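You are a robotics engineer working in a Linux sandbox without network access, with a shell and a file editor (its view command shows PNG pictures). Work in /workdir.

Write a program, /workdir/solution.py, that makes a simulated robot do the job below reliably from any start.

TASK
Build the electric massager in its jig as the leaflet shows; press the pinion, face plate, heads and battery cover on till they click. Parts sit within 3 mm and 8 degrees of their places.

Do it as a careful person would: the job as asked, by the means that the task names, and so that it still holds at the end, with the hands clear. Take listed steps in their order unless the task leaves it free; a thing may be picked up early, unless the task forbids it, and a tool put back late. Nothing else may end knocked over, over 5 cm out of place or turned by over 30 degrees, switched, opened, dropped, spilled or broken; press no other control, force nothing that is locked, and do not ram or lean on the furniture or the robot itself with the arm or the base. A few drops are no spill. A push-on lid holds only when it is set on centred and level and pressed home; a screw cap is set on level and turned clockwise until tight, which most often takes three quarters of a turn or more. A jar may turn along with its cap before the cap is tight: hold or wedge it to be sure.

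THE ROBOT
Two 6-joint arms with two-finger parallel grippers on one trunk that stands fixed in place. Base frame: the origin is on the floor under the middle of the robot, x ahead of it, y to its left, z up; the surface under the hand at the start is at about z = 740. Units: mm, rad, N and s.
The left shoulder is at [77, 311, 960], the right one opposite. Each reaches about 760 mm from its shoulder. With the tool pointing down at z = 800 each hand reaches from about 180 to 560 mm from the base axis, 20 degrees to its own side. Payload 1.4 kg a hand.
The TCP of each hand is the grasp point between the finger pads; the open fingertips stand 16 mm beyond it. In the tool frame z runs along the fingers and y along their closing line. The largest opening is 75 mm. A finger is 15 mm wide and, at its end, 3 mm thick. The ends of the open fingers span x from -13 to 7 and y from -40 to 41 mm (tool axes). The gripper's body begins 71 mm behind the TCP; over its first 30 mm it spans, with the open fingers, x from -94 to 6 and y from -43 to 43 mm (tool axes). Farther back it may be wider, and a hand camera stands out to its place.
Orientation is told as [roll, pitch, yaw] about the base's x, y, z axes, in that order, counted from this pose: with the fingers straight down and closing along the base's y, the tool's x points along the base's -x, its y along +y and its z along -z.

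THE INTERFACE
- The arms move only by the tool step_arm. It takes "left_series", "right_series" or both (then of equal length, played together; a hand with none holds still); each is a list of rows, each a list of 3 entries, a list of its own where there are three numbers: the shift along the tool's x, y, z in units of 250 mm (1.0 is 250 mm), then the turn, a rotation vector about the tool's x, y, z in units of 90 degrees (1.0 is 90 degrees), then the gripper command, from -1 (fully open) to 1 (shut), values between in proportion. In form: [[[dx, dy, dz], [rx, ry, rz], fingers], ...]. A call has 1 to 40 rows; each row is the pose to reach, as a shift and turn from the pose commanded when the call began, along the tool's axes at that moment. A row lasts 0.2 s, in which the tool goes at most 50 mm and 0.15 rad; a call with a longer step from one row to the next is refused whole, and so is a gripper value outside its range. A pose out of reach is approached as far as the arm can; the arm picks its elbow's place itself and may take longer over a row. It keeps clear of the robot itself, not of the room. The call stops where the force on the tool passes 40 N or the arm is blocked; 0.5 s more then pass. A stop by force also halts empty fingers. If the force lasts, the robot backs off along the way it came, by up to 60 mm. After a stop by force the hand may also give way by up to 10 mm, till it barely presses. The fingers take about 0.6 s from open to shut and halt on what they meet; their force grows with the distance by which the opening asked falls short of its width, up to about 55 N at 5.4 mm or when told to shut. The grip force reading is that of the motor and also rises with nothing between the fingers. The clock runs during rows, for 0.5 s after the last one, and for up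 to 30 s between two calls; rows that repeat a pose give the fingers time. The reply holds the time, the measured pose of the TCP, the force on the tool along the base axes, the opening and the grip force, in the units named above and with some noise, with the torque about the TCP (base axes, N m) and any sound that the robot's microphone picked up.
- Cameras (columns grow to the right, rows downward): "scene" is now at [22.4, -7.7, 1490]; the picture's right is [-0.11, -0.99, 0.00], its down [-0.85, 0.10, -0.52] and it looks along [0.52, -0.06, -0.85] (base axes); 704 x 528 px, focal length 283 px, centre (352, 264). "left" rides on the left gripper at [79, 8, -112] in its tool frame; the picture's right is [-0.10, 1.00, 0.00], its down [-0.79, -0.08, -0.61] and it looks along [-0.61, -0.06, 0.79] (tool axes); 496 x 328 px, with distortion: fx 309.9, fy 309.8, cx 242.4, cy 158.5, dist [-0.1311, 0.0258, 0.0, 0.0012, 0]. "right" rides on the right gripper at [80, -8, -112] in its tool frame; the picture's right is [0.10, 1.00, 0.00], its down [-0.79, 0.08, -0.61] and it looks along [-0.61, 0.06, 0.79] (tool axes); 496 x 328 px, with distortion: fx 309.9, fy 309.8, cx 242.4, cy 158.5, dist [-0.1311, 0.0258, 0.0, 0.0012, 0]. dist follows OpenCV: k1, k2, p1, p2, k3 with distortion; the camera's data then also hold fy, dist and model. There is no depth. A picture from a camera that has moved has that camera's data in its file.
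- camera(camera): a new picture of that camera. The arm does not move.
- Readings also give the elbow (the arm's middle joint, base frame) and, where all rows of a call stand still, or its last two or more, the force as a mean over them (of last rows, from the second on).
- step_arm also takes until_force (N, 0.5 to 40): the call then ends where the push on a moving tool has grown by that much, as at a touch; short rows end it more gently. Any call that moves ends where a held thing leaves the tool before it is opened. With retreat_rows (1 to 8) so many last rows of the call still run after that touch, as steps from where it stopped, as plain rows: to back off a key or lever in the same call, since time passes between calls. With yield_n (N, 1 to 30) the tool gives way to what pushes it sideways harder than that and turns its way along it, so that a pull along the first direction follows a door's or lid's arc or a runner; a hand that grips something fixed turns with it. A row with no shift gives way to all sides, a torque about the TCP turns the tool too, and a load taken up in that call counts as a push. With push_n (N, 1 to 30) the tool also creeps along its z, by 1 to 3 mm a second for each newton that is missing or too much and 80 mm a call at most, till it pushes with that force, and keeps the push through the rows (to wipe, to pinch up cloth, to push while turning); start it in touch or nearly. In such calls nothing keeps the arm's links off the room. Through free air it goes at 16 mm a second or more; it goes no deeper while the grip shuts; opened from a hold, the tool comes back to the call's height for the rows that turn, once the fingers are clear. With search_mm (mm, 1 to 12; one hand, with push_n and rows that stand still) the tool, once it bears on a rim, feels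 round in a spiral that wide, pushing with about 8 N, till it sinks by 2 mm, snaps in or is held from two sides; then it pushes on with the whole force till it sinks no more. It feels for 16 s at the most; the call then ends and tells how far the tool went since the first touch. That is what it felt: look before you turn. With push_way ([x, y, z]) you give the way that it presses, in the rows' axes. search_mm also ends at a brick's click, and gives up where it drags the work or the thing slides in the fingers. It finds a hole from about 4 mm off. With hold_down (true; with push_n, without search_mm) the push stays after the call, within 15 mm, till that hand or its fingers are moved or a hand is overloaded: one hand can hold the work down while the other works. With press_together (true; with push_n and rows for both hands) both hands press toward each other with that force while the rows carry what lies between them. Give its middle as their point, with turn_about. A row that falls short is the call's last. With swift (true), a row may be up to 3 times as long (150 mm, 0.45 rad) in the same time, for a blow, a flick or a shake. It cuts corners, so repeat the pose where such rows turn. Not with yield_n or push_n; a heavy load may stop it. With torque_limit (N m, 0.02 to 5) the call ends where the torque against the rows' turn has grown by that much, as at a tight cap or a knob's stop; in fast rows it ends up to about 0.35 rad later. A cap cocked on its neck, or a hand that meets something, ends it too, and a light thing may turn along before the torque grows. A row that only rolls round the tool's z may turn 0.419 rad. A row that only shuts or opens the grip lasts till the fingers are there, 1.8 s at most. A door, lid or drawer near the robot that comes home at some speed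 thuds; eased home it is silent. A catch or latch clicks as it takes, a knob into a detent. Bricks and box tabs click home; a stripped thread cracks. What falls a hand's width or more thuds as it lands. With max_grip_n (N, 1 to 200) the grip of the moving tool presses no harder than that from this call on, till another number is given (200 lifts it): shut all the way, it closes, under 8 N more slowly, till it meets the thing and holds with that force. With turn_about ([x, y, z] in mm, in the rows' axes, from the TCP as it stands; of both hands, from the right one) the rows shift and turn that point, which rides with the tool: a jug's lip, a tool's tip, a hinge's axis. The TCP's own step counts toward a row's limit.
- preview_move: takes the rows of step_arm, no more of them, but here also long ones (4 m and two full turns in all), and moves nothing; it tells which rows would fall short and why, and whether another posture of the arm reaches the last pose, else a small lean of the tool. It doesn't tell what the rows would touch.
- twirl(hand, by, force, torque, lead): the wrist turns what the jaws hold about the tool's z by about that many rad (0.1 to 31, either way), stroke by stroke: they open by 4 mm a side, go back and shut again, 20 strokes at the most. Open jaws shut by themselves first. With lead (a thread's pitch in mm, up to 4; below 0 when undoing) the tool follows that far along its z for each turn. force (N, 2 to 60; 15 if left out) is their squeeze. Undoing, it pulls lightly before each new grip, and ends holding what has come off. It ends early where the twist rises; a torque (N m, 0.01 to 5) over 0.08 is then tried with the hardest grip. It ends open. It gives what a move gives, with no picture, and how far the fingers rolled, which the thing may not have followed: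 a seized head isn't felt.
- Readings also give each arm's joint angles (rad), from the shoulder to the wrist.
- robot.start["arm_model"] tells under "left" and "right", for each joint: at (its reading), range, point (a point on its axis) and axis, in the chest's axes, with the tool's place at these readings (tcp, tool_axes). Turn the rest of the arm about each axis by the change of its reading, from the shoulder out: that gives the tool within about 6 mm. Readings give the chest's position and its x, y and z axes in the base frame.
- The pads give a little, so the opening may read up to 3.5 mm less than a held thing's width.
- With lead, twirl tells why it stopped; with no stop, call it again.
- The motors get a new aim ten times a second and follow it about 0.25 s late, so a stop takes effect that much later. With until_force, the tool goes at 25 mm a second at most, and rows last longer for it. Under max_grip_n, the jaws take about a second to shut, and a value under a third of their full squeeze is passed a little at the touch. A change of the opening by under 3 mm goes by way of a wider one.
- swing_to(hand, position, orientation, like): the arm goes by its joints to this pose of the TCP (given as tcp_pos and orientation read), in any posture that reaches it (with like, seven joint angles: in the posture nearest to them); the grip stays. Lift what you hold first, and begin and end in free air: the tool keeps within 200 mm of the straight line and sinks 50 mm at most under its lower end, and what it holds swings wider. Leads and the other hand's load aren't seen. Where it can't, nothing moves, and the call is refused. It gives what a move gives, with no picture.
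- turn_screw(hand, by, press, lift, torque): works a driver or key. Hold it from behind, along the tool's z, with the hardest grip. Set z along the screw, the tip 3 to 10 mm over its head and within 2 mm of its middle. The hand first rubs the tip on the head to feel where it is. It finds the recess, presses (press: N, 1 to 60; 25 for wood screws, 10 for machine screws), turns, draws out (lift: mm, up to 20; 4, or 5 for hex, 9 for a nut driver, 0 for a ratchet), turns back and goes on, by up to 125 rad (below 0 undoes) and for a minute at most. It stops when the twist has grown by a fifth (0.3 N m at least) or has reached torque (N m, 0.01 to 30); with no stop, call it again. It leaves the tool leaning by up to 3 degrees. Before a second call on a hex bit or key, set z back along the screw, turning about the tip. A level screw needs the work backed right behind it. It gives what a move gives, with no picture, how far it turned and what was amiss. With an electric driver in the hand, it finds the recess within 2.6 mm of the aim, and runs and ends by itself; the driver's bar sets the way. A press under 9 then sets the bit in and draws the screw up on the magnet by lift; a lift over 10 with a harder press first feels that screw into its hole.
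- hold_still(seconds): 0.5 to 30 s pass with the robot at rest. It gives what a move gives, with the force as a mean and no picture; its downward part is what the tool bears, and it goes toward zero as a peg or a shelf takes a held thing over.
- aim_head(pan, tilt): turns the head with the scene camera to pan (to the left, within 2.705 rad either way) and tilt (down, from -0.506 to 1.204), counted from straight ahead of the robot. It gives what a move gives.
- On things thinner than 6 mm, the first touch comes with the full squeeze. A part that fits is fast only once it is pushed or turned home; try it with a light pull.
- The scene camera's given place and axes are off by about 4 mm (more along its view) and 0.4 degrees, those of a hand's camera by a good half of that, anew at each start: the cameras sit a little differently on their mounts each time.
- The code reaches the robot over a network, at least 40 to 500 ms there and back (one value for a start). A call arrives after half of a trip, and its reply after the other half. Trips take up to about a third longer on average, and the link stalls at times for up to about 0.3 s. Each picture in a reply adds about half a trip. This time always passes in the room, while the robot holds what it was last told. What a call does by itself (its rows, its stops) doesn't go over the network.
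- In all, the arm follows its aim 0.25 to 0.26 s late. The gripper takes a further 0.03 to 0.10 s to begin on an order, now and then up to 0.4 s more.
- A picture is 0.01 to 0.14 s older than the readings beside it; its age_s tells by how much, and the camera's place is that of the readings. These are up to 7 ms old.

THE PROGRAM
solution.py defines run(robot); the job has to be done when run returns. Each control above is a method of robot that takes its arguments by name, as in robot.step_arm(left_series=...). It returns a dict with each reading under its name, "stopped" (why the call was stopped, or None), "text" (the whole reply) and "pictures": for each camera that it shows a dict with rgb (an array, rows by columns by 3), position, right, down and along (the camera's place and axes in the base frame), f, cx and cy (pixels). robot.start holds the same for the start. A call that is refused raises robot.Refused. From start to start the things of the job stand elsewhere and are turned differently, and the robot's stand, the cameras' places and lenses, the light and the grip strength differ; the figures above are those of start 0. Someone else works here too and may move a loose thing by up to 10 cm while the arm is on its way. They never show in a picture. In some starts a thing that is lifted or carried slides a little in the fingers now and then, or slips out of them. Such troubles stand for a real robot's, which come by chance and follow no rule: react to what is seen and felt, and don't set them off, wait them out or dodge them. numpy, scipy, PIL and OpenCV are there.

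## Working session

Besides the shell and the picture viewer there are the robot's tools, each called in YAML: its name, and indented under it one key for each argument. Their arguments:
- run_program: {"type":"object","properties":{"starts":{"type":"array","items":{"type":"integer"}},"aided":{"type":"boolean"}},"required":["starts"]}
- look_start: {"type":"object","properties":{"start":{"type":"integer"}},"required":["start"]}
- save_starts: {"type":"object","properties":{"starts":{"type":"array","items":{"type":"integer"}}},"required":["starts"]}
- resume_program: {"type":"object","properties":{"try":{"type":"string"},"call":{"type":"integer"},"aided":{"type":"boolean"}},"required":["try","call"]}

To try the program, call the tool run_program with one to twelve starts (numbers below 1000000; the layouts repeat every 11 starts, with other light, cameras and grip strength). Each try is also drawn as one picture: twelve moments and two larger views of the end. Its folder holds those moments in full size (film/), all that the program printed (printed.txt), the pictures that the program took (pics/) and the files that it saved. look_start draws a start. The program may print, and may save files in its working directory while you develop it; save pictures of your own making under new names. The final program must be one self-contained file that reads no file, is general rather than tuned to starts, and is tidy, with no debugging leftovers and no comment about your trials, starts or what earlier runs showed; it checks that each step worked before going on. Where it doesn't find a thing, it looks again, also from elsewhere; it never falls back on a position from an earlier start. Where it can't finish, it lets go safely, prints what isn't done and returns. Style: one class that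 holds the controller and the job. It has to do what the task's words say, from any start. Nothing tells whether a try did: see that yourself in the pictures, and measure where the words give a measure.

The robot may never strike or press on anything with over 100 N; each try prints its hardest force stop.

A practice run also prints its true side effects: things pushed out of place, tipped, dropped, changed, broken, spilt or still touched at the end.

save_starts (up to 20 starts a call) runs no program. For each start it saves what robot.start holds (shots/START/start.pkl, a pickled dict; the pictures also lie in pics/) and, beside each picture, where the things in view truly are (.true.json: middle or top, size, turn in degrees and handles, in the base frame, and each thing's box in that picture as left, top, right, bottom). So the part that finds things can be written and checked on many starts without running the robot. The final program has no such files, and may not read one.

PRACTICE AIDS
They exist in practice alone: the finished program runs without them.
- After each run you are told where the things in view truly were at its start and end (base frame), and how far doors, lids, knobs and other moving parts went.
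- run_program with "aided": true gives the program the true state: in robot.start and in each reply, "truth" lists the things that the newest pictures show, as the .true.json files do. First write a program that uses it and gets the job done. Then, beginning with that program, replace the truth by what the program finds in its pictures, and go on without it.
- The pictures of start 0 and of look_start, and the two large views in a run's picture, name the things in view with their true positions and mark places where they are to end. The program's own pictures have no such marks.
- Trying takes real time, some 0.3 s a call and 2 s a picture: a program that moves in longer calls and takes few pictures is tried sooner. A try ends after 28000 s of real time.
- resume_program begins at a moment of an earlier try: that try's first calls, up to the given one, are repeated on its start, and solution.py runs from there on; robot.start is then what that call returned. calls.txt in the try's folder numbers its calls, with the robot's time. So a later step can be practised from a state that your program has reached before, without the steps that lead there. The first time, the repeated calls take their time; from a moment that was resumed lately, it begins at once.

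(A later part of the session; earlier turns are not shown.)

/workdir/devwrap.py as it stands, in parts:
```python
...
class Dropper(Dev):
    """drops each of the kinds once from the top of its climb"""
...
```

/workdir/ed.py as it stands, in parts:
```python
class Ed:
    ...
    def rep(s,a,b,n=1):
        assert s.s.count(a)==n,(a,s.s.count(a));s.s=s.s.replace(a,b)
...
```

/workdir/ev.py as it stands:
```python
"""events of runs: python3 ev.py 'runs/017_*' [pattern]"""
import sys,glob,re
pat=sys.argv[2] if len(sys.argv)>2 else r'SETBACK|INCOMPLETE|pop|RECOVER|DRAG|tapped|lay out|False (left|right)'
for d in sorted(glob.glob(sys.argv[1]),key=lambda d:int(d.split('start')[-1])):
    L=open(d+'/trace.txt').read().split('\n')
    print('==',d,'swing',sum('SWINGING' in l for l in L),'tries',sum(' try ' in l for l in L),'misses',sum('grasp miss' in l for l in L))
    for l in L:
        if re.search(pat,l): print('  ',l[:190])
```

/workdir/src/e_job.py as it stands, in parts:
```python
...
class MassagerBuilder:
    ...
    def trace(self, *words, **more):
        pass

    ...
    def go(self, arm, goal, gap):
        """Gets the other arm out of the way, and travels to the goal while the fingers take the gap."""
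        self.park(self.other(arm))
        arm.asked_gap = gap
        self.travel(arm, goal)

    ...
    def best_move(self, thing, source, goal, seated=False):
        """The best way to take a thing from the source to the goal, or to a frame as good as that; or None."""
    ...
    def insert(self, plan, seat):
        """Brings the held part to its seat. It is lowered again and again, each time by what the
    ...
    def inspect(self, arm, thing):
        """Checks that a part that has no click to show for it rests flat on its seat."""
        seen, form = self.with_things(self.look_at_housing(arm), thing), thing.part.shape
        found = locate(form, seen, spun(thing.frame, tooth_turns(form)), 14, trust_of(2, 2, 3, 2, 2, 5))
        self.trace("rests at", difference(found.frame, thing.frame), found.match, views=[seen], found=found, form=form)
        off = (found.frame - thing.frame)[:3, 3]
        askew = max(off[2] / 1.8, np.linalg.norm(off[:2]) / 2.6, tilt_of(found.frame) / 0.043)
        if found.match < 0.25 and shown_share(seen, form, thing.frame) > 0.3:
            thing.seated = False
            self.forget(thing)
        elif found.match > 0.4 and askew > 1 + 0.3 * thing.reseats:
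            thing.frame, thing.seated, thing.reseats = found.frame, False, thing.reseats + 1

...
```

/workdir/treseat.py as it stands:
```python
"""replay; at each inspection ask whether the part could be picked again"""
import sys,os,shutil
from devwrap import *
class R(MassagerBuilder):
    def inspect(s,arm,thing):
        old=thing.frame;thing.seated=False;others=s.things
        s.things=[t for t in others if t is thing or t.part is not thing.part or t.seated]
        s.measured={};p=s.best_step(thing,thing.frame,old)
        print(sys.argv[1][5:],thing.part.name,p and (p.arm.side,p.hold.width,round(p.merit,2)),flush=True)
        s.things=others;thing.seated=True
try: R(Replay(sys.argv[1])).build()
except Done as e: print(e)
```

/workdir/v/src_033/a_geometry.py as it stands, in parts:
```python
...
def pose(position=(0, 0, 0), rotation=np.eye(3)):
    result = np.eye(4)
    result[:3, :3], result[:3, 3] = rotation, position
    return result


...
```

```bash
cd /workdir; sed -i 's/        old=thing.frame;thing.seated=False/        s.look_at_housing(arm);old=thing.frame;thing.seated=False/; s/round(p.merit,2)/float(round(p.merit,2))/' treseat.py
ls -d runs/033_start8[789] runs/033_start9[0-7] | timeout 575 xargs -P2 -I{} sh -c 'OMP_NUM_THREADS=1 python3 treseat.py {} 2>&1 | tr "\n" "|" | sed "s/033_start[0-9]* //2g"; echo'
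```

```text
033_start88 motor ('left', 24, 1.63)|gear ('left', 12, 2.92)|gear ('left', 12, 2.92)|gear ('left', 12, 2.97)|gear ('right', 12, 2.97)|switch ('right', 42, 2.01)|battery ('right', 42, 2.23)|The massager is built.|
033_start87 motor ('left', 24, 1.8)|gear ('left', 12, 2.97)|gear ('left', 12, 2.97)|gear ('left', 12, 2.97)|gear ('left', 12, 2.97)|switch ('left', 42, 2.04)|battery ('right', 42, 2.14)|The massager is built.|
033_start90 motor ('left', 24, 1.02)|gear ('left', 12, 2.83)|gear ('left', 12, 2.78)|gear ('left', 12, 2.97)|gear ('left', 12, 2.92)|switch ('left', 16, 0.87)|battery None|The massager is built.|
033_start89 motor ('right', 24, 1.33)|gear ('left', 12, 2.92)|gear ('right', 12, 2.91)|gear ('right', 12, 2.97)|gear ('right', 12, 2.97)|switch ('right', 42, 2.06)|battery ('right', 42, 2.32)|The massager is built.|
033_start91 motor None|gear ('left', 12, 2.72)|gear ('right', 12, 2.64)|gear ('left', 12, 2.92)|gear ('right', 12, 2.83)|switch ('right', 16, 1.11)|battery ('right', 42, 0.27)|The massager is built.|
033_start92 motor ('right', 24, 1.82)|gear ('right', 12, 2.97)|gear ('right', 12, 2.97)|gear ('right', 12, 2.97)|gear ('right', 12, 2.97)|switch ('right', 42, 2.04)|battery ('right', 42, 2.55)|The massager is built.|
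033_start94 motor ('right', 24, 1.66)|gear ('right', 12, 2.92)|gear ('right', 12, 2.97)|gear ('right', 12, 2.97)|gear ('right', 12, 2.97)|switch ('right', 42, 2.03)|battery ('right', 42, 2.39)|The massager is built.|
033_start93 motor ('right', 24, 1.61)|gear ('right', 12, 2.83)|gear ('right', 12, 2.92)|gear ('right', 12, 2.97)|gear ('right', 12, 2.97)|switch ('right', 42, 1.98)|battery ('right', 42, 2.23)|The massager is built.|
033_start95 motor ('right', 24, 1.46)|gear ('right', 12, 2.97)|gear ('right', 12, 2.97)|gear ('right', 12, 2.97)|gear ('right', 12, 2.97)|switch ('right', 42, 2.06)|battery ('right', 42, 2.39)|The massager is built.|
033_start96 motor ('left', 24, 1.45)|gear ('left', 12, 2.92)|gear ('left', 12, 2.83)|gear ('left', 12, 2.97)|gear ('left', 12, 2.95)|switch ('right', 42, 1.66)|battery ('right', 42, 1.7)|The massager is built.|
033_start97 motor ('left', 24, 1.82)|gear ('left', 12, 2.97)|gear ('left', 12, 2.97)|gear ('left', 12, 2.97)|gear ('left', 12, 2.97)|switch ('left', 42, 2.04)|battery ('left', 42, 1.86)|The massager is built.|
```

```bash
cd /workdir; cat > /tmp/e1.py <<'EOF'
from ed import Ed
with Ed('e_job.py') as e:
    e.rep('''        elif found.match > 0.4 and askew > 1 + 0.3 * thing.reseats:
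''','''        elif found.match > 0.4 and askew > 1 + 0.3 * thing.reseats and self.best_move(thing, found.frame, thing.frame, True):
''')
EOF
python3 /tmp/e1.py
cat >> devwrap.py <<'EOF'
class Askew(Dev):
    """leaves each clickless part off its seat once"""
    done=()
    def lower(s,arm,goal,off_seat,most_force):
        part=arm.held.part
        if part.press_at or part.name in s.done: return super().lower(arm,goal,off_seat,most_force)
        s.done+=(part.name,);rng=np.random.default_rng(s.robot.n);a=rng.uniform(0,6.3)
        if part in (SWITCH,BATTERY):
            super().lower(arm,pose(2.3*np.array([np.cos(a),np.sin(a),0]))@goal,off_seat,most_force);s.trace('ASKEW',part.name);return None
        r=super().lower(arm,goal,off_seat,most_force)
        if r is None: arm.held.reseats=-4
        else: s.done=s.done[:-1]
        return r
    def inspect(s,arm,thing):
        super().inspect(arm,thing);thing.reseats=max(thing.reseats,0)
EOF
cat > stub.sh <<'EOF'
#!/bin/bash
# dev stub; starts 1000..1999 drop parts on purpose, 2000..2999 leave parts askew
cat > /workdir/solution.py <<'EOT'
import sys,os
sys.path.insert(0,'/workdir')
import devwrap
def run(robot):
    n=int(os.getcwd().split('start')[-1])
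    if 1000<=n<2000:
        devwrap.Dropper.kinds=[('motor','gear','head','battery'),('pinion','gear','switch','battery cover'),('motor','pinion','head','battery cover'),('face plate','switch','battery','head')][n%4]
        devwrap.go(robot,devwrap.Dropper)
    elif 2000<=n<3000: devwrap.go(robot,devwrap.Askew)
    else: devwrap.go(robot)
EOT
EOF
./stub.sh; sed -i 's/if part in (SWITCH,BATTERY):/if part is SWITCH or part is BATTERY:/' devwrap.py; python3 -c "import devwrap"; rm -rf v/src_034; cp -r src v/src_034
```

```text
(no output)
```

run_program:
  starts: [2000,2001,2002,2003,99,100,101,102,103,104,105,106]

```text
start 2000: the program ran to its end; ended at 1255 s after 633 calls; force stops 0; side effects: none; picture: runs/034_start2000/film.png
truly, at the start (base frame, mm): small motor middle [483.0, 294.0, 760.0], turned 92.0 degrees; nylon gear middle [557.0, 368.0, 753.0], turned 163.0 degrees; nylon gear middle [295.0, 185.0, 753.0], turned -8.0 degrees; nylon gear middle [434.0, 351.0, 753.0], turned 157.0 degrees; nylon gear middle [352.0, 270.0, 753.0], turned 120.0 degrees; battery pack middle [287.0, 116.0, 749.0], turned -1.0 degrees; switch module middle [302.0, 428.0, 749.0], turned -28.0 degrees; brass pinion middle [408.0, 198.0, 746.0], turned -176.0 degrees; face plate middle [551.0, -83.0, 749.0], turned 174.0 degrees; massage head middle [360.0, 124.0, 752.0], turned 118.0 degrees; massage head middle [324.0, 42.0, 752.0], turned -30.0 degrees; massage head middle [572.0, 148.0, 752.0], turned 173.0 degrees; massage head middle [562.0, -183.0, 752.0], turned 162.0 degrees; battery cover middle [569.0, -296.0, 751.0], turned -75.0 degrees; massager housing middle [490.0, 86.0, 775.0], turned -90.0 degrees
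truly, at the end (base frame, mm): battery pack middle [490.0, 49.0, 787.0], turned -90.0 degrees; face plate middle [491.0, 115.0, 806.0], turned 180.0 degrees; massage head middle [509.0, 97.0, 818.0], turned 117.0 degrees; massage head middle [509.0, 133.0, 818.0], turned 140.0 degrees; massage head middle [472.0, 133.0, 818.0], turned 143.0 degrees; massage head middle [472.0, 97.0, 818.0], turned 151.0 degrees; battery cover middle [490.0, 38.0, 789.0], turned 90.0 degrees; massager housing middle [490.0, 87.0, 775.0], turned -90.0 degrees
The massager is built.
calls 633 real 2298 cpu 126

start 2001: the program ran to its end; ended at 802 s after 355 calls; force stops 0; side effects: none; picture: runs/034_start2001/film.png
truly, at the start (base frame, mm): small motor middle [303.0, 247.0, 760.0], turned 115.0 degrees; nylon gear middle [584.0, 251.0, 753.0], turned -109.0 degrees; nylon gear middle [675.0, 473.0, 753.0], turned 14.0 degrees; nylon gear middle [334.0, 313.0, 753.0], turned -177.0 degrees; nylon gear middle [523.0, 301.0, 753.0], turned -131.0 degrees; battery pack middle [583.0, 141.0, 749.0], turned 178.0 degrees; switch module middle [404.0, 394.0, 749.0], turned -150.0 degrees; brass pinion middle [579.0, 350.0, 746.0], turned -142.0 degrees; face plate middle [497.0, -78.0, 749.0], turned -175.0 degrees; massage head middle [375.0, 188.0, 752.0], turned -137.0 degrees; massage head middle [396.0, -48.0, 752.0], turned -164.0 degrees; massage head middle [428.0, 205.0, 752.0], turned 114.0 degrees; massage head middle [404.0, -241.0, 752.0], turned -167.0 degrees; battery cover middle [474.0, -220.0, 751.0], turned 13.0 degrees; massager housing middle [490.0, 86.0, 775.0], turned -90.0 degrees
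truly, at the end (base frame, mm): battery pack middle [490.0, 49.0, 787.0], turned -91.0 degrees; switch module middle [489.0, 26.0, 787.0], turned -91.0 degrees; face plate middle [491.0, 115.0, 806.0], turned 179.0 degrees; massage head middle [474.0, 133.0, 819.0], turned 133.0 degrees; massage head middle [510.0, 133.0, 818.0], turned -164.0 degrees; massage head middle [509.0, 97.0, 818.0], turned 84.0 degrees; massage head middle [473.0, 98.0, 818.0], turned -148.0 degrees; battery cover middle [490.0, 38.0, 789.0], turned 89.0 degrees; massager housing middle [491.0, 87.0, 775.0], turned -91.0 degrees
The massager is built.
calls 355 real 1354 cpu 81

start 2002: the program ran to its end; ended at 1754 s after 743 calls; force stops 0; side effects: none; picture: runs/034_start2002/film.png
truly, at the start (base frame, mm): small motor middle [628.0, 167.0, 760.0], turned -177.0 degrees; nylon gear middle [495.0, 313.0, 753.0], turned 103.0 degrees; nylon gear middle [556.0, 179.0, 753.0], turned 162.0 degrees; nylon gear middle [383.0, 51.0, 753.0], turned 90.0 degrees; nylon gear middle [503.0, 389.0, 753.0], turned -75.0 degrees; battery pack middle [462.0, 242.0, 749.0], turned 163.0 degrees; switch module middle [430.0, 409.0, 749.0], turned 44.0 degrees; brass pinion middle [632.0, 309.0, 746.0], turned -24.0 degrees; face plate middle [581.0, -172.0, 749.0], turned -36.0 degrees; massage head middle [546.0, -290.0, 752.0], turned 109.0 degrees; massage head middle [330.0, -326.0, 752.0], turned 51.0 degrees; massage head middle [354.0, -263.0, 752.0], turned 100.0 degrees; massage head middle [602.0, -304.0, 752.0], turned -68.0 degrees; battery cover middle [413.0, -169.0, 751.0], turned -2.0 degrees
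truly, at the end (base frame, mm): battery pack middle [392.0, -20.0, 749.0], turned 63.0 degrees; switch module middle [549.0, -67.0, 792.0], turned -90.0 degrees; face plate middle [541.0, 15.0, 806.0], turned -1.0 degrees; massage head middle [559.0, 33.0, 818.0], turned 107.0 degrees; massage head middle [523.0, 34.0, 818.0], turned 112.0 degrees; massage head middle [559.0, -3.0, 818.0], turned 80.0 degrees; massage head middle [523.0, -3.0, 818.0], turned -77.0 degrees; battery cover middle [489.0, -220.0, 751.0], turned 19.0 degrees
Not done: a switch isn't fitted; a battery isn't fitted; a battery cover isn't fitted.
calls 743 real 2690 cpu 310

start 2003: the program ran to its end; ended at 1088 s after 466 calls; force stops 0; side effects: none; picture: runs/034_start2003/film.png
truly, at the start (base frame, mm): small motor middle [406.0, -184.0, 760.0], turned 175.0 degrees; nylon gear middle [456.0, -37.0, 753.0], turned -66.0 degrees; nylon gear middle [701.0, 357.0, 753.0], turned -75.0 degrees; nylon gear middle [560.0, -174.0, 753.0], turned -28.0 degrees; nylon gear middle [554.0, 330.0, 753.0], turned -123.0 degrees; battery pack middle [619.0, 259.0, 749.0], turned 28.0 degrees; switch module middle [455.0, 57.0, 749.0], turned 99.0 degrees; brass pinion middle [648.0, -20.0, 746.0], turned -29.0 degrees; face plate middle [687.0, -244.0, 749.0], turned 80.0 degrees; massage head middle [435.0, -111.0, 752.0], turned -164.0 degrees; massage head middle [398.0, 38.0, 752.0], turned 78.0 degrees; massage head middle [499.0, -127.0, 752.0], turned -148.0 degrees; massage head middle [469.0, -239.0, 752.0], turned -167.0 degrees; battery cover middle [503.0, -360.0, 751.0], turned -51.0 degrees; massager housing middle [540.0, -14.0, 775.0], turned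 -90.0 degrees
truly, at the end (base frame, mm): battery pack middle [539.0, -51.0, 787.0], turned 90.0 degrees; switch module middle [539.0, -74.0, 787.0], turned 89.0 degrees; face plate middle [540.0, 15.0, 806.0], turned 90.0 degrees; massage head middle [558.0, 32.0, 818.0], turned -175.0 degrees; massage head middle [558.0, -3.0, 818.0], turned 78.0 degrees; massage head middle [522.0, 33.0, 819.0], turned 123.0 degrees; massage head middle [522.0, -3.0, 818.0], turned -97.0 degrees; battery cover middle [540.0, -62.0, 789.0], turned 90.0 degrees
The massager is built.
calls 466 real 1775 cpu 76

start 99: the program ran to its end; ended at 767 s after 335 calls; force stops 0; side effects: none; picture: runs/034_start99/film.png
truly, at the start (base frame, mm): small motor middle [628.0, 167.0, 760.0], turned -177.0 degrees; nylon gear middle [495.0, 313.0, 753.0], turned 103.0 degrees; nylon gear middle [556.0, 179.0, 753.0], turned 162.0 degrees; nylon gear middle [383.0, 51.0, 753.0], turned 90.0 degrees; nylon gear middle [503.0, 389.0, 753.0], turned -75.0 degrees; battery pack middle [462.0, 242.0, 749.0], turned 163.0 degrees; switch module middle [430.0, 409.0, 749.0], turned 44.0 degrees; brass pinion middle [632.0, 309.0, 746.0], turned -24.0 degrees; face plate middle [581.0, -172.0, 749.0], turned -36.0 degrees; massage head middle [546.0, -290.0, 752.0], turned 109.0 degrees; massage head middle [330.0, -326.0, 752.0], turned 51.0 degrees; massage head middle [354.0, -263.0, 752.0], turned 100.0 degrees; massage head middle [602.0, -304.0, 752.0], turned -68.0 degrees; battery cover middle [413.0, -169.0, 751.0], turned -2.0 degrees; massager housing middle [540.0, -14.0, 775.0], turned -90.0 degrees
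truly, at the end (base frame, mm): battery pack middle [540.0, -51.0, 787.0], turned 90.0 degrees; face plate middle [541.0, 15.0, 806.0], turned 0.0 degrees; massage head middle [559.0, 33.0, 818.0], turned 179.0 degrees; massage head middle [523.0, -3.0, 818.0], turned 61.0 degrees; massage head middle [559.0, -3.0, 818.0], turned 91.0 degrees; massage head middle [523.0, 33.0, 818.0], turned -58.0 degrees; battery cover middle [540.0, -62.0, 789.0], turned 90.0 degrees
The massager is built.
calls 335 real 1247 cpu 53

start 100: the program ran to its end; ended at 745 s after 316 calls; force stops 0; side effects: none; picture: runs/034_start100/film.png
truly, at the start (base frame, mm): small motor middle [406.0, -184.0, 760.0], turned 175.0 degrees; nylon gear middle [456.0, -37.0, 753.0], turned -66.0 degrees; nylon gear middle [701.0, 357.0, 753.0], turned -75.0 degrees; nylon gear middle [560.0, -174.0, 753.0], turned -28.0 degrees; nylon gear middle [554.0, 330.0, 753.0], turned -123.0 degrees; battery pack middle [619.0, 259.0, 749.0], turned 28.0 degrees; switch module middle [455.0, 57.0, 749.0], turned 99.0 degrees; brass pinion middle [648.0, -20.0, 746.0], turned -29.0 degrees; face plate middle [687.0, -244.0, 749.0], turned 80.0 degrees; massage head middle [435.0, -111.0, 752.0], turned -164.0 degrees; massage head middle [398.0, 38.0, 752.0], turned 78.0 degrees; massage head middle [499.0, -127.0, 752.0], turned -148.0 degrees; massage head middle [469.0, -239.0, 752.0], turned -167.0 degrees; battery cover middle [503.0, -360.0, 751.0], turned -51.0 degrees; massager housing middle [540.0, -14.0, 775.0], turned -90.0 degrees
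truly, at the end (base frame, mm): battery pack middle [541.0, -52.0, 787.0], turned 90.0 degrees; switch module middle [540.0, -75.0, 787.0], turned 90.0 degrees; face plate middle [541.0, 14.0, 806.0], turned 89.0 degrees; massage head middle [559.0, 32.0, 818.0], turned -174.0 degrees; massage head middle [558.0, -4.0, 818.0], turned 77.0 degrees; massage head middle [523.0, -4.0, 818.0], turned -156.0 degrees; massage head middle [522.0, 32.0, 818.0], turned 143.0 degrees; battery cover middle [540.0, -63.0, 789.0], turned 90.0 degrees
The massager is built.
calls 316 real 1177 cpu 69

start 101: the program ran to its end; ended at 883 s after 378 calls; force stops 0; side effects: none; picture: runs/034_start101/film.png
truly, at the start (base frame, mm): small motor middle [524.0, 222.0, 760.0], turned -76.0 degrees; nylon gear middle [736.0, 376.0, 753.0], turned 104.0 degrees; nylon gear middle [587.0, 309.0, 753.0], turned 170.0 degrees; nylon gear middle [385.0, 62.0, 753.0], turned -16.0 degrees; nylon gear middle [441.0, 270.0, 753.0], turned -8.0 degrees; battery pack middle [509.0, -53.0, 749.0], turned -65.0 degrees; switch module middle [650.0, 485.0, 749.0], turned 12.0 degrees; brass pinion middle [699.0, 185.0, 746.0], turned -21.0 degrees; face plate middle [650.0, -95.0, 749.0], turned 134.0 degrees; massage head middle [382.0, -15.0, 752.0], turned -8.0 degrees; massage head middle [546.0, -152.0, 752.0], turned 136.0 degrees; massage head middle [479.0, -120.0, 752.0], turned 33.0 degrees; massage head middle [464.0, 4.0, 752.0], turned 166.0 degrees; battery cover middle [496.0, -286.0, 751.0], turned 23.0 degrees
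truly, at the end (base frame, mm): battery pack middle [590.0, 47.0, 787.0], turned -90.0 degrees; switch module middle [591.0, 24.0, 787.0], turned 90.0 degrees; face plate middle [590.0, 113.0, 806.0], turned -180.0 degrees; massage head middle [608.0, 95.0, 818.0], turned -28.0 degrees; massage head middle [572.0, 95.0, 818.0], turned 146.0 degrees; massage head middle [572.0, 131.0, 818.0], turned 34.0 degrees; massage head middle [608.0, 131.0, 818.0], turned -159.0 degrees; battery cover middle [590.0, 36.0, 789.0], turned 90.0 degrees
The massager is built.
calls 378 real 1376 cpu 75

start 102: the program ran to its end; ended at 765 s after 277 calls; force stops 0; side effects: none; picture: runs/034_start102/film.png
truly, at the start (base frame, mm): small motor middle [393.0, 194.0, 760.0], turned -154.0 degrees; nylon gear middle [637.0, 159.0, 753.0], turned -103.0 degrees; nylon gear middle [626.0, 246.0, 753.0], turned 131.0 degrees; nylon gear middle [476.0, 73.0, 753.0], turned 165.0 degrees; nylon gear middle [469.0, 14.0, 753.0], turned 57.0 degrees; battery pack middle [449.0, 195.0, 749.0], turned 27.0 degrees; switch module middle [703.0, 248.0, 749.0], turned -164.0 degrees; face plate middle [770.0, -197.0, 749.0], turned 94.0 degrees; massage head middle [475.0, -51.0, 752.0], turned 20.0 degrees; massage head middle [395.0, -30.0, 752.0], turned 123.0 degrees; massage head middle [553.0, -319.0, 752.0], turned -111.0 degrees; massage head middle [499.0, -106.0, 752.0], turned 72.0 degrees; battery cover middle [473.0, -313.0, 751.0], turned -63.0 degrees; massager housing middle [590.0, -14.0, 775.0], turned -90.0 degrees
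truly, at the end (base frame, mm): nylon gear middle [609.0, -4.0, 800.0], turned -92.0 degrees; nylon gear middle [573.0, -4.0, 800.0], turned 151.0 degrees; nylon gear middle [573.0, 32.0, 800.0], turned -134.0 degrees; nylon gear middle [609.0, 32.0, 800.0], turned 97.0 degrees; battery pack middle [449.0, 195.0, 749.0], turned 27.0 degrees; switch module middle [703.0, 248.0, 749.0], turned -164.0 degrees; face plate middle [770.0, -197.0, 749.0], turned 94.0 degrees; massage head middle [475.0, -51.0, 752.0], turned 20.0 degrees; massage head middle [395.0, -30.0, 752.0], turned 123.0 degrees; massage head middle [553.0, -319.0, 752.0], turned -111.0 degrees; massage head middle [499.0, -106.0, 752.0], turned 72.0 degrees; battery cover middle [473.0, -313.0, 751.0], turned -63.0 degrees
Not done: a face plate isn't fitted; a head isn't fitted; a head isn't fitted; a head isn't fitted; a head isn't fitted; a switch isn't fitted; a battery isn't fitted; a battery cover isn't fitted.
calls 277 real 1105 cpu 150

start 103: the program ran to its end; ended at 877 s after 381 calls; force stops 0; side effects: none; picture: runs/034_start103/film.png
truly, at the start (base frame, mm): small motor middle [661.0, 35.0, 760.0], turned 110.0 degrees; nylon gear middle [526.0, -151.0, 753.0], turned 8.0 degrees; nylon gear middle [539.0, 29.0, 753.0], turned 129.0 degrees; nylon gear middle [301.0, -253.0, 753.0], turned 154.0 degrees; nylon gear middle [451.0, 124.0, 753.0], turned -122.0 degrees; battery pack middle [353.0, -26.0, 749.0], turned -113.0 degrees; switch module middle [678.0, -50.0, 749.0], turned -155.0 degrees; brass pinion middle [354.0, -242.0, 746.0], turned -124.0 degrees; face plate middle [520.0, -546.0, 749.0], turned 175.0 degrees; massage head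 middle [440.0, -162.0, 752.0], turned -147.0 degrees; massage head middle [383.0, -193.0, 752.0], turned -61.0 degrees; massage head middle [584.0, -346.0, 752.0], turned -75.0 degrees; massage head middle [360.0, -630.0, 752.0], turned -20.0 degrees; battery cover middle [546.0, -659.0, 751.0], turned 122.0 degrees; massager housing middle [440.0, -314.0, 775.0], turned -90.0 degrees
truly, at the end (base frame, mm): small motor middle [441.0, -285.0, 776.0], turned 39.0 degrees; nylon gear middle [459.0, -267.0, 800.0], turned 78.0 degrees; nylon gear middle [423.0, -303.0, 800.0], turned 110.0 degrees; nylon gear middle [423.0, -267.0, 800.0], turned -132.0 degrees; battery pack middle [441.0, -351.0, 787.0], turned -90.0 degrees; switch module middle [441.0, -374.0, 787.0], turned -91.0 degrees; face plate middle [441.0, -285.0, 806.0], turned 179.0 degrees; massage head middle [423.0, -267.0, 818.0], turned -177.0 degrees; massage head middle [459.0, -303.0, 818.0], turned 179.0 degrees; massage head middle [459.0, -267.0, 818.0], turned -76.0 degrees; massage head middle [423.0, -303.0, 818.0], turned -10.0 degrees; battery cover middle [440.0, -362.0, 789.0], turned -90.0 degrees; massager housing middle [441.0, -314.0, 775.0], turned -90.0 degrees
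The massager is built.
calls 381 real 1388 cpu 88

start 104: the program ran to its end; ended at 798 s after 331 calls; force stops 0; side effects: none; picture: runs/034_start104/film.png
truly, at the start (base frame, mm): small motor middle [339.0, 237.0, 760.0], turned 174.0 degrees; nylon gear middle [582.0, 188.0, 753.0], turned -72.0 degrees; nylon gear middle [403.0, 51.0, 753.0], turned 41.0 degrees; nylon gear middle [562.0, 115.0, 753.0], turned 101.0 degrees; nylon gear middle [635.0, 249.0, 753.0], turned -180.0 degrees; battery pack middle [410.0, 197.0, 749.0], turned -165.0 degrees; switch module middle [563.0, 391.0, 749.0], turned 147.0 degrees; brass pinion middle [529.0, 293.0, 746.0], turned -64.0 degrees; face plate middle [381.0, -118.0, 749.0], turned 149.0 degrees; massage head middle [428.0, -398.0, 752.0], turned 9.0 degrees; massage head middle [580.0, -362.0, 752.0], turned -9.0 degrees; massage head middle [463.0, -295.0, 752.0], turned 98.0 degrees; massage head middle [462.0, 60.0, 752.0], turned -50.0 degrees; battery cover middle [394.0, -273.0, 751.0], turned -102.0 degrees
truly, at the end (base frame, mm): switch module middle [540.0, -124.0, 787.0], turned -91.0 degrees; face plate middle [541.0, -35.0, 806.0], turned 89.0 degrees; massage head middle [523.0, -53.0, 818.0], turned 118.0 degrees; massage head middle [523.0, -17.0, 818.0], turned -19.0 degrees; massage head middle [559.0, -53.0, 818.0], turned 178.0 degrees; massage head middle [559.0, -18.0, 819.0], turned -59.0 degrees; battery cover middle [540.0, -112.0, 789.0], turned -90.0 degrees
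The massager is built.
calls 331 real 1314 cpu 54

start 105: the program ran to its end; ended at 706 s after 327 calls; force stops 0; side effects: none; picture: runs/034_start105/film.png
truly, at the start (base frame, mm): small motor middle [570.0, 105.0, 760.0], turned -58.0 degrees; nylon gear middle [673.0, 39.0, 753.0], turned 91.0 degrees; nylon gear middle [593.0, 249.0, 753.0], turned 11.0 degrees; nylon gear middle [505.0, 370.0, 753.0], turned -166.0 degrees; nylon gear middle [431.0, 111.0, 753.0], turned -163.0 degrees; battery pack middle [635.0, -26.0, 749.0], turned -60.0 degrees; switch module middle [460.0, 180.0, 749.0], turned -151.0 degrees; brass pinion middle [672.0, 178.0, 746.0], turned 81.0 degrees; face plate middle [362.0, -289.0, 749.0], turned 102.0 degrees; massage head middle [461.0, 13.0, 752.0], turned 169.0 degrees; massage head middle [442.0, -87.0, 752.0], turned 102.0 degrees; massage head middle [647.0, -110.0, 752.0], turned 104.0 degrees; massage head middle [549.0, -227.0, 752.0], turned -70.0 degrees; battery cover middle [380.0, -398.0, 751.0], turned -156.0 degrees; massager housing middle [540.0, -64.0, 775.0], turned -90.0 degrees
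truly, at the end (base frame, mm): nylon gear middle [523.0, -52.0, 800.0], turned 121.0 degrees; nylon gear middle [558.0, -53.0, 800.0], turned -78.0 degrees; nylon gear middle [523.0, -17.0, 800.0], turned -176.0 degrees; battery pack middle [540.0, -101.0, 787.0], turned 89.0 degrees; face plate middle [541.0, -35.0, 806.0], turned 179.0 degrees; massage head middle [558.0, -53.0, 819.0], turned 79.0 degrees; massage head middle [559.0, -17.0, 818.0], turned 92.0 degrees; massage head middle [523.0, -52.0, 818.0], turned 133.0 degrees; massage head middle [523.0, -17.0, 818.0], turned -80.0 degrees; battery cover middle [540.0, -112.0, 789.0], turned -90.0 degrees
The massager is built.
calls 327 real 1201 cpu 69

start 106: the program ran to its end; ended at 689 s after 329 calls; force stops 0; side effects: none; picture: runs/034_start106/film.png
truly, at the start (base frame, mm): small motor middle [381.0, 58.0, 760.0], turned -34.0 degrees; nylon gear middle [598.0, 112.0, 753.0], turned 113.0 degrees; nylon gear middle [474.0, 88.0, 753.0], turned -77.0 degrees; nylon gear middle [476.0, 305.0, 753.0], turned 115.0 degrees; nylon gear middle [410.0, 116.0, 753.0], turned -48.0 degrees; battery pack middle [406.0, -38.0, 749.0], turned 118.0 degrees; switch module middle [503.0, 1.0, 749.0], turned -116.0 degrees; brass pinion middle [595.0, -2.0, 746.0], turned -50.0 degrees; face plate middle [422.0, -191.0, 749.0], turned 88.0 degrees; massage head middle [563.0, -239.0, 752.0], turned -51.0 degrees; massage head middle [527.0, -532.0, 752.0], turned -117.0 degrees; massage head middle [523.0, -375.0, 752.0], turned -10.0 degrees; battery cover middle [371.0, -494.0, 751.0], turned -96.0 degrees; massager housing middle [540.0, -114.0, 775.0], turned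 -90.0 degrees
truly, at the end (base frame, mm): nylon gear middle [522.0, -67.0, 800.0], turned 103.0 degrees; nylon gear middle [558.0, -103.0, 800.0], turned -87.0 degrees; nylon gear middle [522.0, -103.0, 800.0], turned 66.0 degrees; nylon gear middle [558.0, -67.0, 800.0], turned -68.0 degrees; brass pinion middle [540.0, -85.0, 793.0], turned -67.0 degrees; face plate middle [540.0, -85.0, 806.0], turned 179.0 degrees; massage head middle [558.0, -67.0, 818.0], turned 8.0 degrees; massage head middle [522.0, -103.0, 818.0], turned -17.0 degrees; massage head middle [558.0, -103.0, 818.0], turned 104.0 degrees; massage head middle [522.0, -67.0, 818.0], turned -9.0 degrees; battery cover middle [540.0, -162.0, 789.0], turned 90.0 degrees
The massager is built.
calls 329 real 1184 cpu 61
```

```bash
cd /workdir; python3 ev.py 'runs/034_*' 'SETBACK|INCOMPLETE|pop|RECOVER|DRAG|FALLEN|ASKEW|found 1[0-3]' | cut -c1-170 | awk 'NR<110'
```

```text
== runs/034_start99 swing 1 tries 16 misses 20
== runs/034_start100 swing 1 tries 14 misses 22
   206 t498 SETBACK the head isn't where it was 
== runs/034_start101 swing 4 tries 14 misses 27
   346 t807 HEARD pop 
== runs/034_start102 swing 6 tries 6 misses 9
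== runs/034_start103 swing 6 tries 14 misses 33
   108 t310 SETBACK the pinion isn't gripped well 
   351 t807 SETBACK the cover lies the other way round 
== runs/034_start104 swing 14 tries 17 misses 20
== runs/034_start105 swing 3 tries 15 misses 20
   292 t641 SETBACK the battery cover isn't where it was 
   297 t649 SETBACK the battery cover isn't where it was 
== runs/034_start106 swing 5 tries 19 misses 19
== runs/034_start2000 swing 28 tries 46 misses 31
    79 t200 INCOMPLETE stopped in row 12 (left hand): the held thing left the tool; the commanded pose is now the measured one 0.00  | stopped in row 12 (left hand): the 
    79 t200 SETBACK the motor slipped out 
    79 t200 RECOVER motor 0.00 22.3 [510.4 283.6 795.8] 
    86 t212 FALLEN motor [510.7 281.0 739.0] [0.03 -0.02 1.00] 
   247 t528 SETBACK the gear won't go in 
   247 t528 RECOVER gear 10.1 10.1 [512.8 97.3 825.9] 
   280 t598 SETBACK the gear isn't where it was 
   421 t880 ASKEW switch 
   454 t948 ASKEW battery 
== runs/034_start2001 swing 1 tries 16 misses 22
   298 t674 ASKEW switch 
   334 t752 ASKEW battery 
== runs/034_start2002 swing 14 tries 29 misses 60
   339 t742 ASKEW switch 
   425 t876 SETBACK the switch won't go in 
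   425 t876 RECOVER switch 42.1 42.1 [539.0 -76.9 808.5] 
== runs/034_start2003 swing 26 tries 22 misses 30
   208 t535 SETBACK the face plate isn't where it was 
   316 t792 ASKEW switch 
   352 t875 ASKEW battery 
```

```bash
cd /workdir; grep -n "" runs/034_start102/trace.txt | tail -32 | cut -c1-200; grep -E "found|plate" runs/034_start102/trace.txt | head -20 | cut -c1-200
```

```text
102:179 t460 grasp miss [-1.9 -1.9 -0.36 0.05 -0.03 0.21] 
103:180 t462 gripped 10.9 52.9 
104:182 t467 held 0.61 0.60 [-0.03 0.13 0.11 -0.13 -0.17 0.25] [0.33 -0.34 0.66 -0.09 -0.06 -0.25] 
105:182 t467 align [0.13 0.48 27.3 -0.05 -0.47 -0.00] [0.00 0.00 0.00] 
106:184 t470 held 0.67 0.67 [-0.07 0.14 0.13 -0.12 -0.08 0.11] [0.19 -0.25 0.82 -0.06 -0.09 -0.11] 
107:184 t470 align [0.87 -0.57 19.9 0.10 -0.22 0.00] [0.00 0.00 0.00] 
108:184 t470 try [-0.62 0.32 0.00] [0.00 0.00 0.00] 
109:185 t475 lowered [-0.32 -0.11 9.8] [1.1 -0.20 0.20] 
110:186 t476 home [0.10 -0.38 -0.40] [0.80 -0.40 1.9] 
111:187 t478 pressed [0.53 0.68 -1.6] [1.4 -0.70 7.3] 4 
112:187 t478 release 8.0 
113:191 t483 rests at [0.39 -0.53 -0.17 -0.54 -0.32 0.01] 0.81 
114:191 t483 PLAN gear True left 12 [35.0 35.0] 525 [15.0 5.2] 2.8 [623.2 246.3] [571.7 -1.9] [0.00 0.00] 
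115:193 t487 sight gear 0.75 0.33 152 [3.4 2.5 -0.85 0.09 -0.03 2.0] 
116:195 t491 sight gear 0.74 0.21 144 [-0.61 -2.6 0.52 0.09 -0.02 -0.23] 
117:195 t491 grasp miss [-0.76 -1.2 -0.03 -0.09 0.03 0.20] 
118:196 t493 gripped 10.7 53.6 
119:198 t498 held 0.73 0.72 [-0.29 0.06 0.13 0.05 0.20 0.00] [0.22 -0.10 0.60 0.29 0.06 -0.00] 
120:198 t498 align [-0.36 2.2 27.4 0.17 0.23 0.00] [0.00 0.00 0.00] 
121:200 t501 held 0.75 0.73 [-0.84 0.31 0.46 0.37 0.32 0.49] [0.03 -0.08 0.62 0.19 0.12 -0.49] 
122:200 t501 align [0.56 -0.32 19.9 -0.10 0.09 0.00] [0.00 0.00 0.00] 
123:200 t501 try [-0.60 0.36 0.00] [0.00 0.00 0.00] 
124:201 t505 lowered [0.57 0.04 10.3] [2.2 -0.20 1.3] 
125:202 t507 home [0.86 -0.09 -0.35] [-0.90 0.50 2.7] 
126:203 t508 pressed [0.40 0.26 -1.7] [-0.10 1.9 6.5] 4 
127:203 t508 release 8.0 
128:207 t513 rests at [0.88 -0.47 -0.23 0.07 0.16 0.87] 0.75 
129:211 t524 odd [680.0 155.8] 0.27 0.51 0.00 
130:242 t642 odd [441.5 130.6] 0.61 0.51 0.77 
131:245 t653 new battery [436.7 201.3] 0.80 True 
132:260 t708 SWINGING [0.31 1.4 0.86 0.20 0.12 0.07] 
133:275 t758 SWINGING [-1.3 -0.68 0.29 -0.11 0.12 0.04] 
101 t301 found 15 1 
```

```bash
cd /workdir; head -32 runs/034_start102/trace.txt | cut -c1-200; grep -hE "new face" runs/0[23]*_start{14,25,36,47,58,69,80,91}/trace.txt 2>/dev/null | cut -c1-150; sed -n '/^def marked_spots/,/^def odd_spots/p' src/d_finding.py
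```

```text
  1 t2 SYNC before left [-0.43 -0.17 0.19 -0.02 -0.00 -0.43] 
  2 t3 SYNC after True [-0.43 -0.17 0.19 -0.02 -0.00 -0.43]  | 
  4 t9 SYNC before right [-0.16 -0.34 0.37 -0.03 0.00 -0.16] 
  5 t10 SYNC after True [-0.16 -0.34 0.37 -0.03 0.00 -0.16]  | 
 19 t42 new head [473.9 -51.8] 0.68 False 
 19 t42 new head [498.0 -107.2] 0.57 False 
 19 t42 new gear [635.0 158.7] 0.81 False 
 19 t42 new head [394.1 -31.3] 0.63 False 
 19 t42 new gear [467.6 14.2] 0.79 False 
 19 t42 new gear [759.3 -173.7] 0.46 False 
 19 t42 calibrated 6 [-0.29 -0.44 0.37 1.7 -2.3 5.2 0.25 0.29 0.08] [4.1 -7.0 -0.45] [0.78 -2.4 -1.4 -0.00 -0.01 0.02] [588.8 15.6 740.0] 0.20 
 24 t64 SWINGING [0.20 1.3 0.99 0.20 0.12 0.11] 
 31 t79 SWINGING [0.22 1.5 0.29 0.12 0.13 0.05] 
 34 t84 new battery [446.7 196.7] 0.82 False 
 34 t84 new gear [474.7 74.4] 0.87 False 
 34 t84 new battery cover [732.7 -178.4] 0.47 False 
 34 t84 calibrated 6 [0.13 -0.21 0.26 1.9 1.1 2.5 0.44 0.15 0.06] [7.6 -0.41 0.08] [-3.4 -1.6 1.2 -0.02 -0.02 0.02] [589.7 16.1 740.0] 0.22 
 36 t93 new head [553.0 -319.3] 0.77 False 
 38 t100 SWINGING [-0.03 1.5 0.67 0.20 0.12 0.10] 
 39 t100 new motor [389.4 200.7] 0.65 False 
 41 t106 new battery cover [472.2 -313.3] 0.72 True 
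 43 t112 new battery cover [731.5 -216.5] 0.50 True 
 46 t123 new gear [622.6 247.5] 0.74 True 
 46 t123 new switch [698.7 249.7] 0.76 False 
 46 t123 new pinion [650.0 414.3] 0.78 False 
 91 t266 SWINGING [0.32 1.5 0.39 0.23 0.13 0.04] 
101 t301 found 15 1 
101 t301 PLAN motor True left 24 [35.0 35.0] 617 [15.0 2.0] 2.2 [388.9 193.0] [589.7 16.1] [0.00 0.00] 
103 t310 sight motor 0.62 0.33 150 [1.2 -0.28 -1.1 0.07 0.08 0.01] 
105 t314 sight motor 0.62 0.21 149 [0.05 0.88 0.10 0.10 0.01 0.01] 
105 t314 grasp miss [0.08 1.9 -0.45 0.19 -0.15 0.09] 
107 t317 sight motor 0.62 0.21 150 [-0.22 -0.41 0.25 0.05 0.06 0.05] 
 32 t78 new face plate [768.3 -195.1] 0.67 [] 
161 t347 new face plate [693.5 -211.9] 0.65 [] 
 32 t83 new face plate [769.2 -191.2] 0.62 [] 
208 t526 new face plate [686.7 -209.7] 0.57 [] 
 33 t82 new face plate [772.0 -195.8] 0.73 [] 
174 t389 new face plate [687.7 -210.1] 0.70 [] 
 32 t92 new face plate [773.3 -192.5] 0.66 False 
170 t437 new face plate [691.6 -208.8] 0.66 False 
def marked_spots(view, looks, grid):
    """The points of a grid on the table at which the view shows the mark, the clearest first."""
    cell = grid[0, 1, 0] - grid[0, 0, 0]
    pixels = project(view, grid + Z * looks.height)
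    colours = colours_at(view.smooth, pixels)
    steps = np.arange(-(looks.radii[1] // cell), looks.radii[1] // cell + 1) * cell
    out = np.hypot(steps, steps[:, None])
    kernel = np.float32((out >= looks.radii[0]) & (out <= looks.radii[1]))
    shown = in_picture(view, pixels, 2)
    score = cv2.filter2D(np.float32(likeness(colours, looks) * shown), -1, kernel / kernel.sum())
    good = shown & (score > looks.share)
    if looks.rim and good.any():
        score = np.minimum(score, 0.75) / 0.75 * rim_score(colours, looks.rim / cell)
        good &= score > 0.45
    score = cv2.GaussianBlur(score, (0, 0), 0.7 if looks.rim else 0.2 * looks.radii[1] / cell + 0.3)
    good &= score >= cv2.dilate(score, np.ones((2 * int(max(8, 0.7 * looks.radii[1]) / cell) + 1,) * 2))
    return grid[good][np.argsort(-score[good])]


def odd_spots(view, part, grid):
```

```bash
cd /workdir; cat rp.py; grep camera runs/034_start102/calls.txt | awk '{printf "%s ", $1}' | cut -c1-900
```

```text
"""helpers: picture of record n"""
from devwrap import *
def recs(folder): return list(records(folder))
def pic(R,n):
    while R[n][0]!='camera': n+=1
    name,kw,r=R[n];return r['pictures'][kw['camera']]
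def show(folder,ns,cols=3,path='/workdir/v/m.png',scale=1.0,crop=(0,0,704,528)):
    import mont
    R=recs(folder);ims=[]
    for n in ns:
        im=np.ascontiguousarray(np.asarray(pic(R,n)['rgb'],np.uint8)[::-1,::-1,::-1][crop[1]:crop[3],crop[0]:crop[2]]);cv2.putText(im,str(n),(3,14),0,0.5,(0,255,255),1);ims.append(cv2.resize(im,None,fx=scale,fy=scale))
    mont.mont(ims,path,cols,flip=False)
if __name__=='__main__':
    z=sys.argv[1]=='-z';a=sys.argv[1+z:]
    show(a[0],[int(x) for x in a[1:]],*((4,'/workdir/v/m.png',1.6,(140,128,360,328)) if z else ()))
7 9 11 13 15 17 19 22 24 25 27 29 31 32 34 36 38 39 41 43 46 48 50 52 54 57 59 61 63 65 67 70 72 74 76 78 81 83 85 87 89 91 92 95 97 99 101 103 105 107 110 112 120 122 124 126 129 131 139 141 144 146 148 156 158 160 162 165 167 175 177 179 182 184 191 193 195 198 200 207 209 211 214 216 218 220 223 225 227 229 231 234 236 238 240 242 245 247 249 251 254 256 258 260 261 264 266 268 271 273 275 276 
```

```bash
cd /workdir; python3 rp.py runs/034_start102 22 27 34 43 48 52
```

```text
(no output)
```

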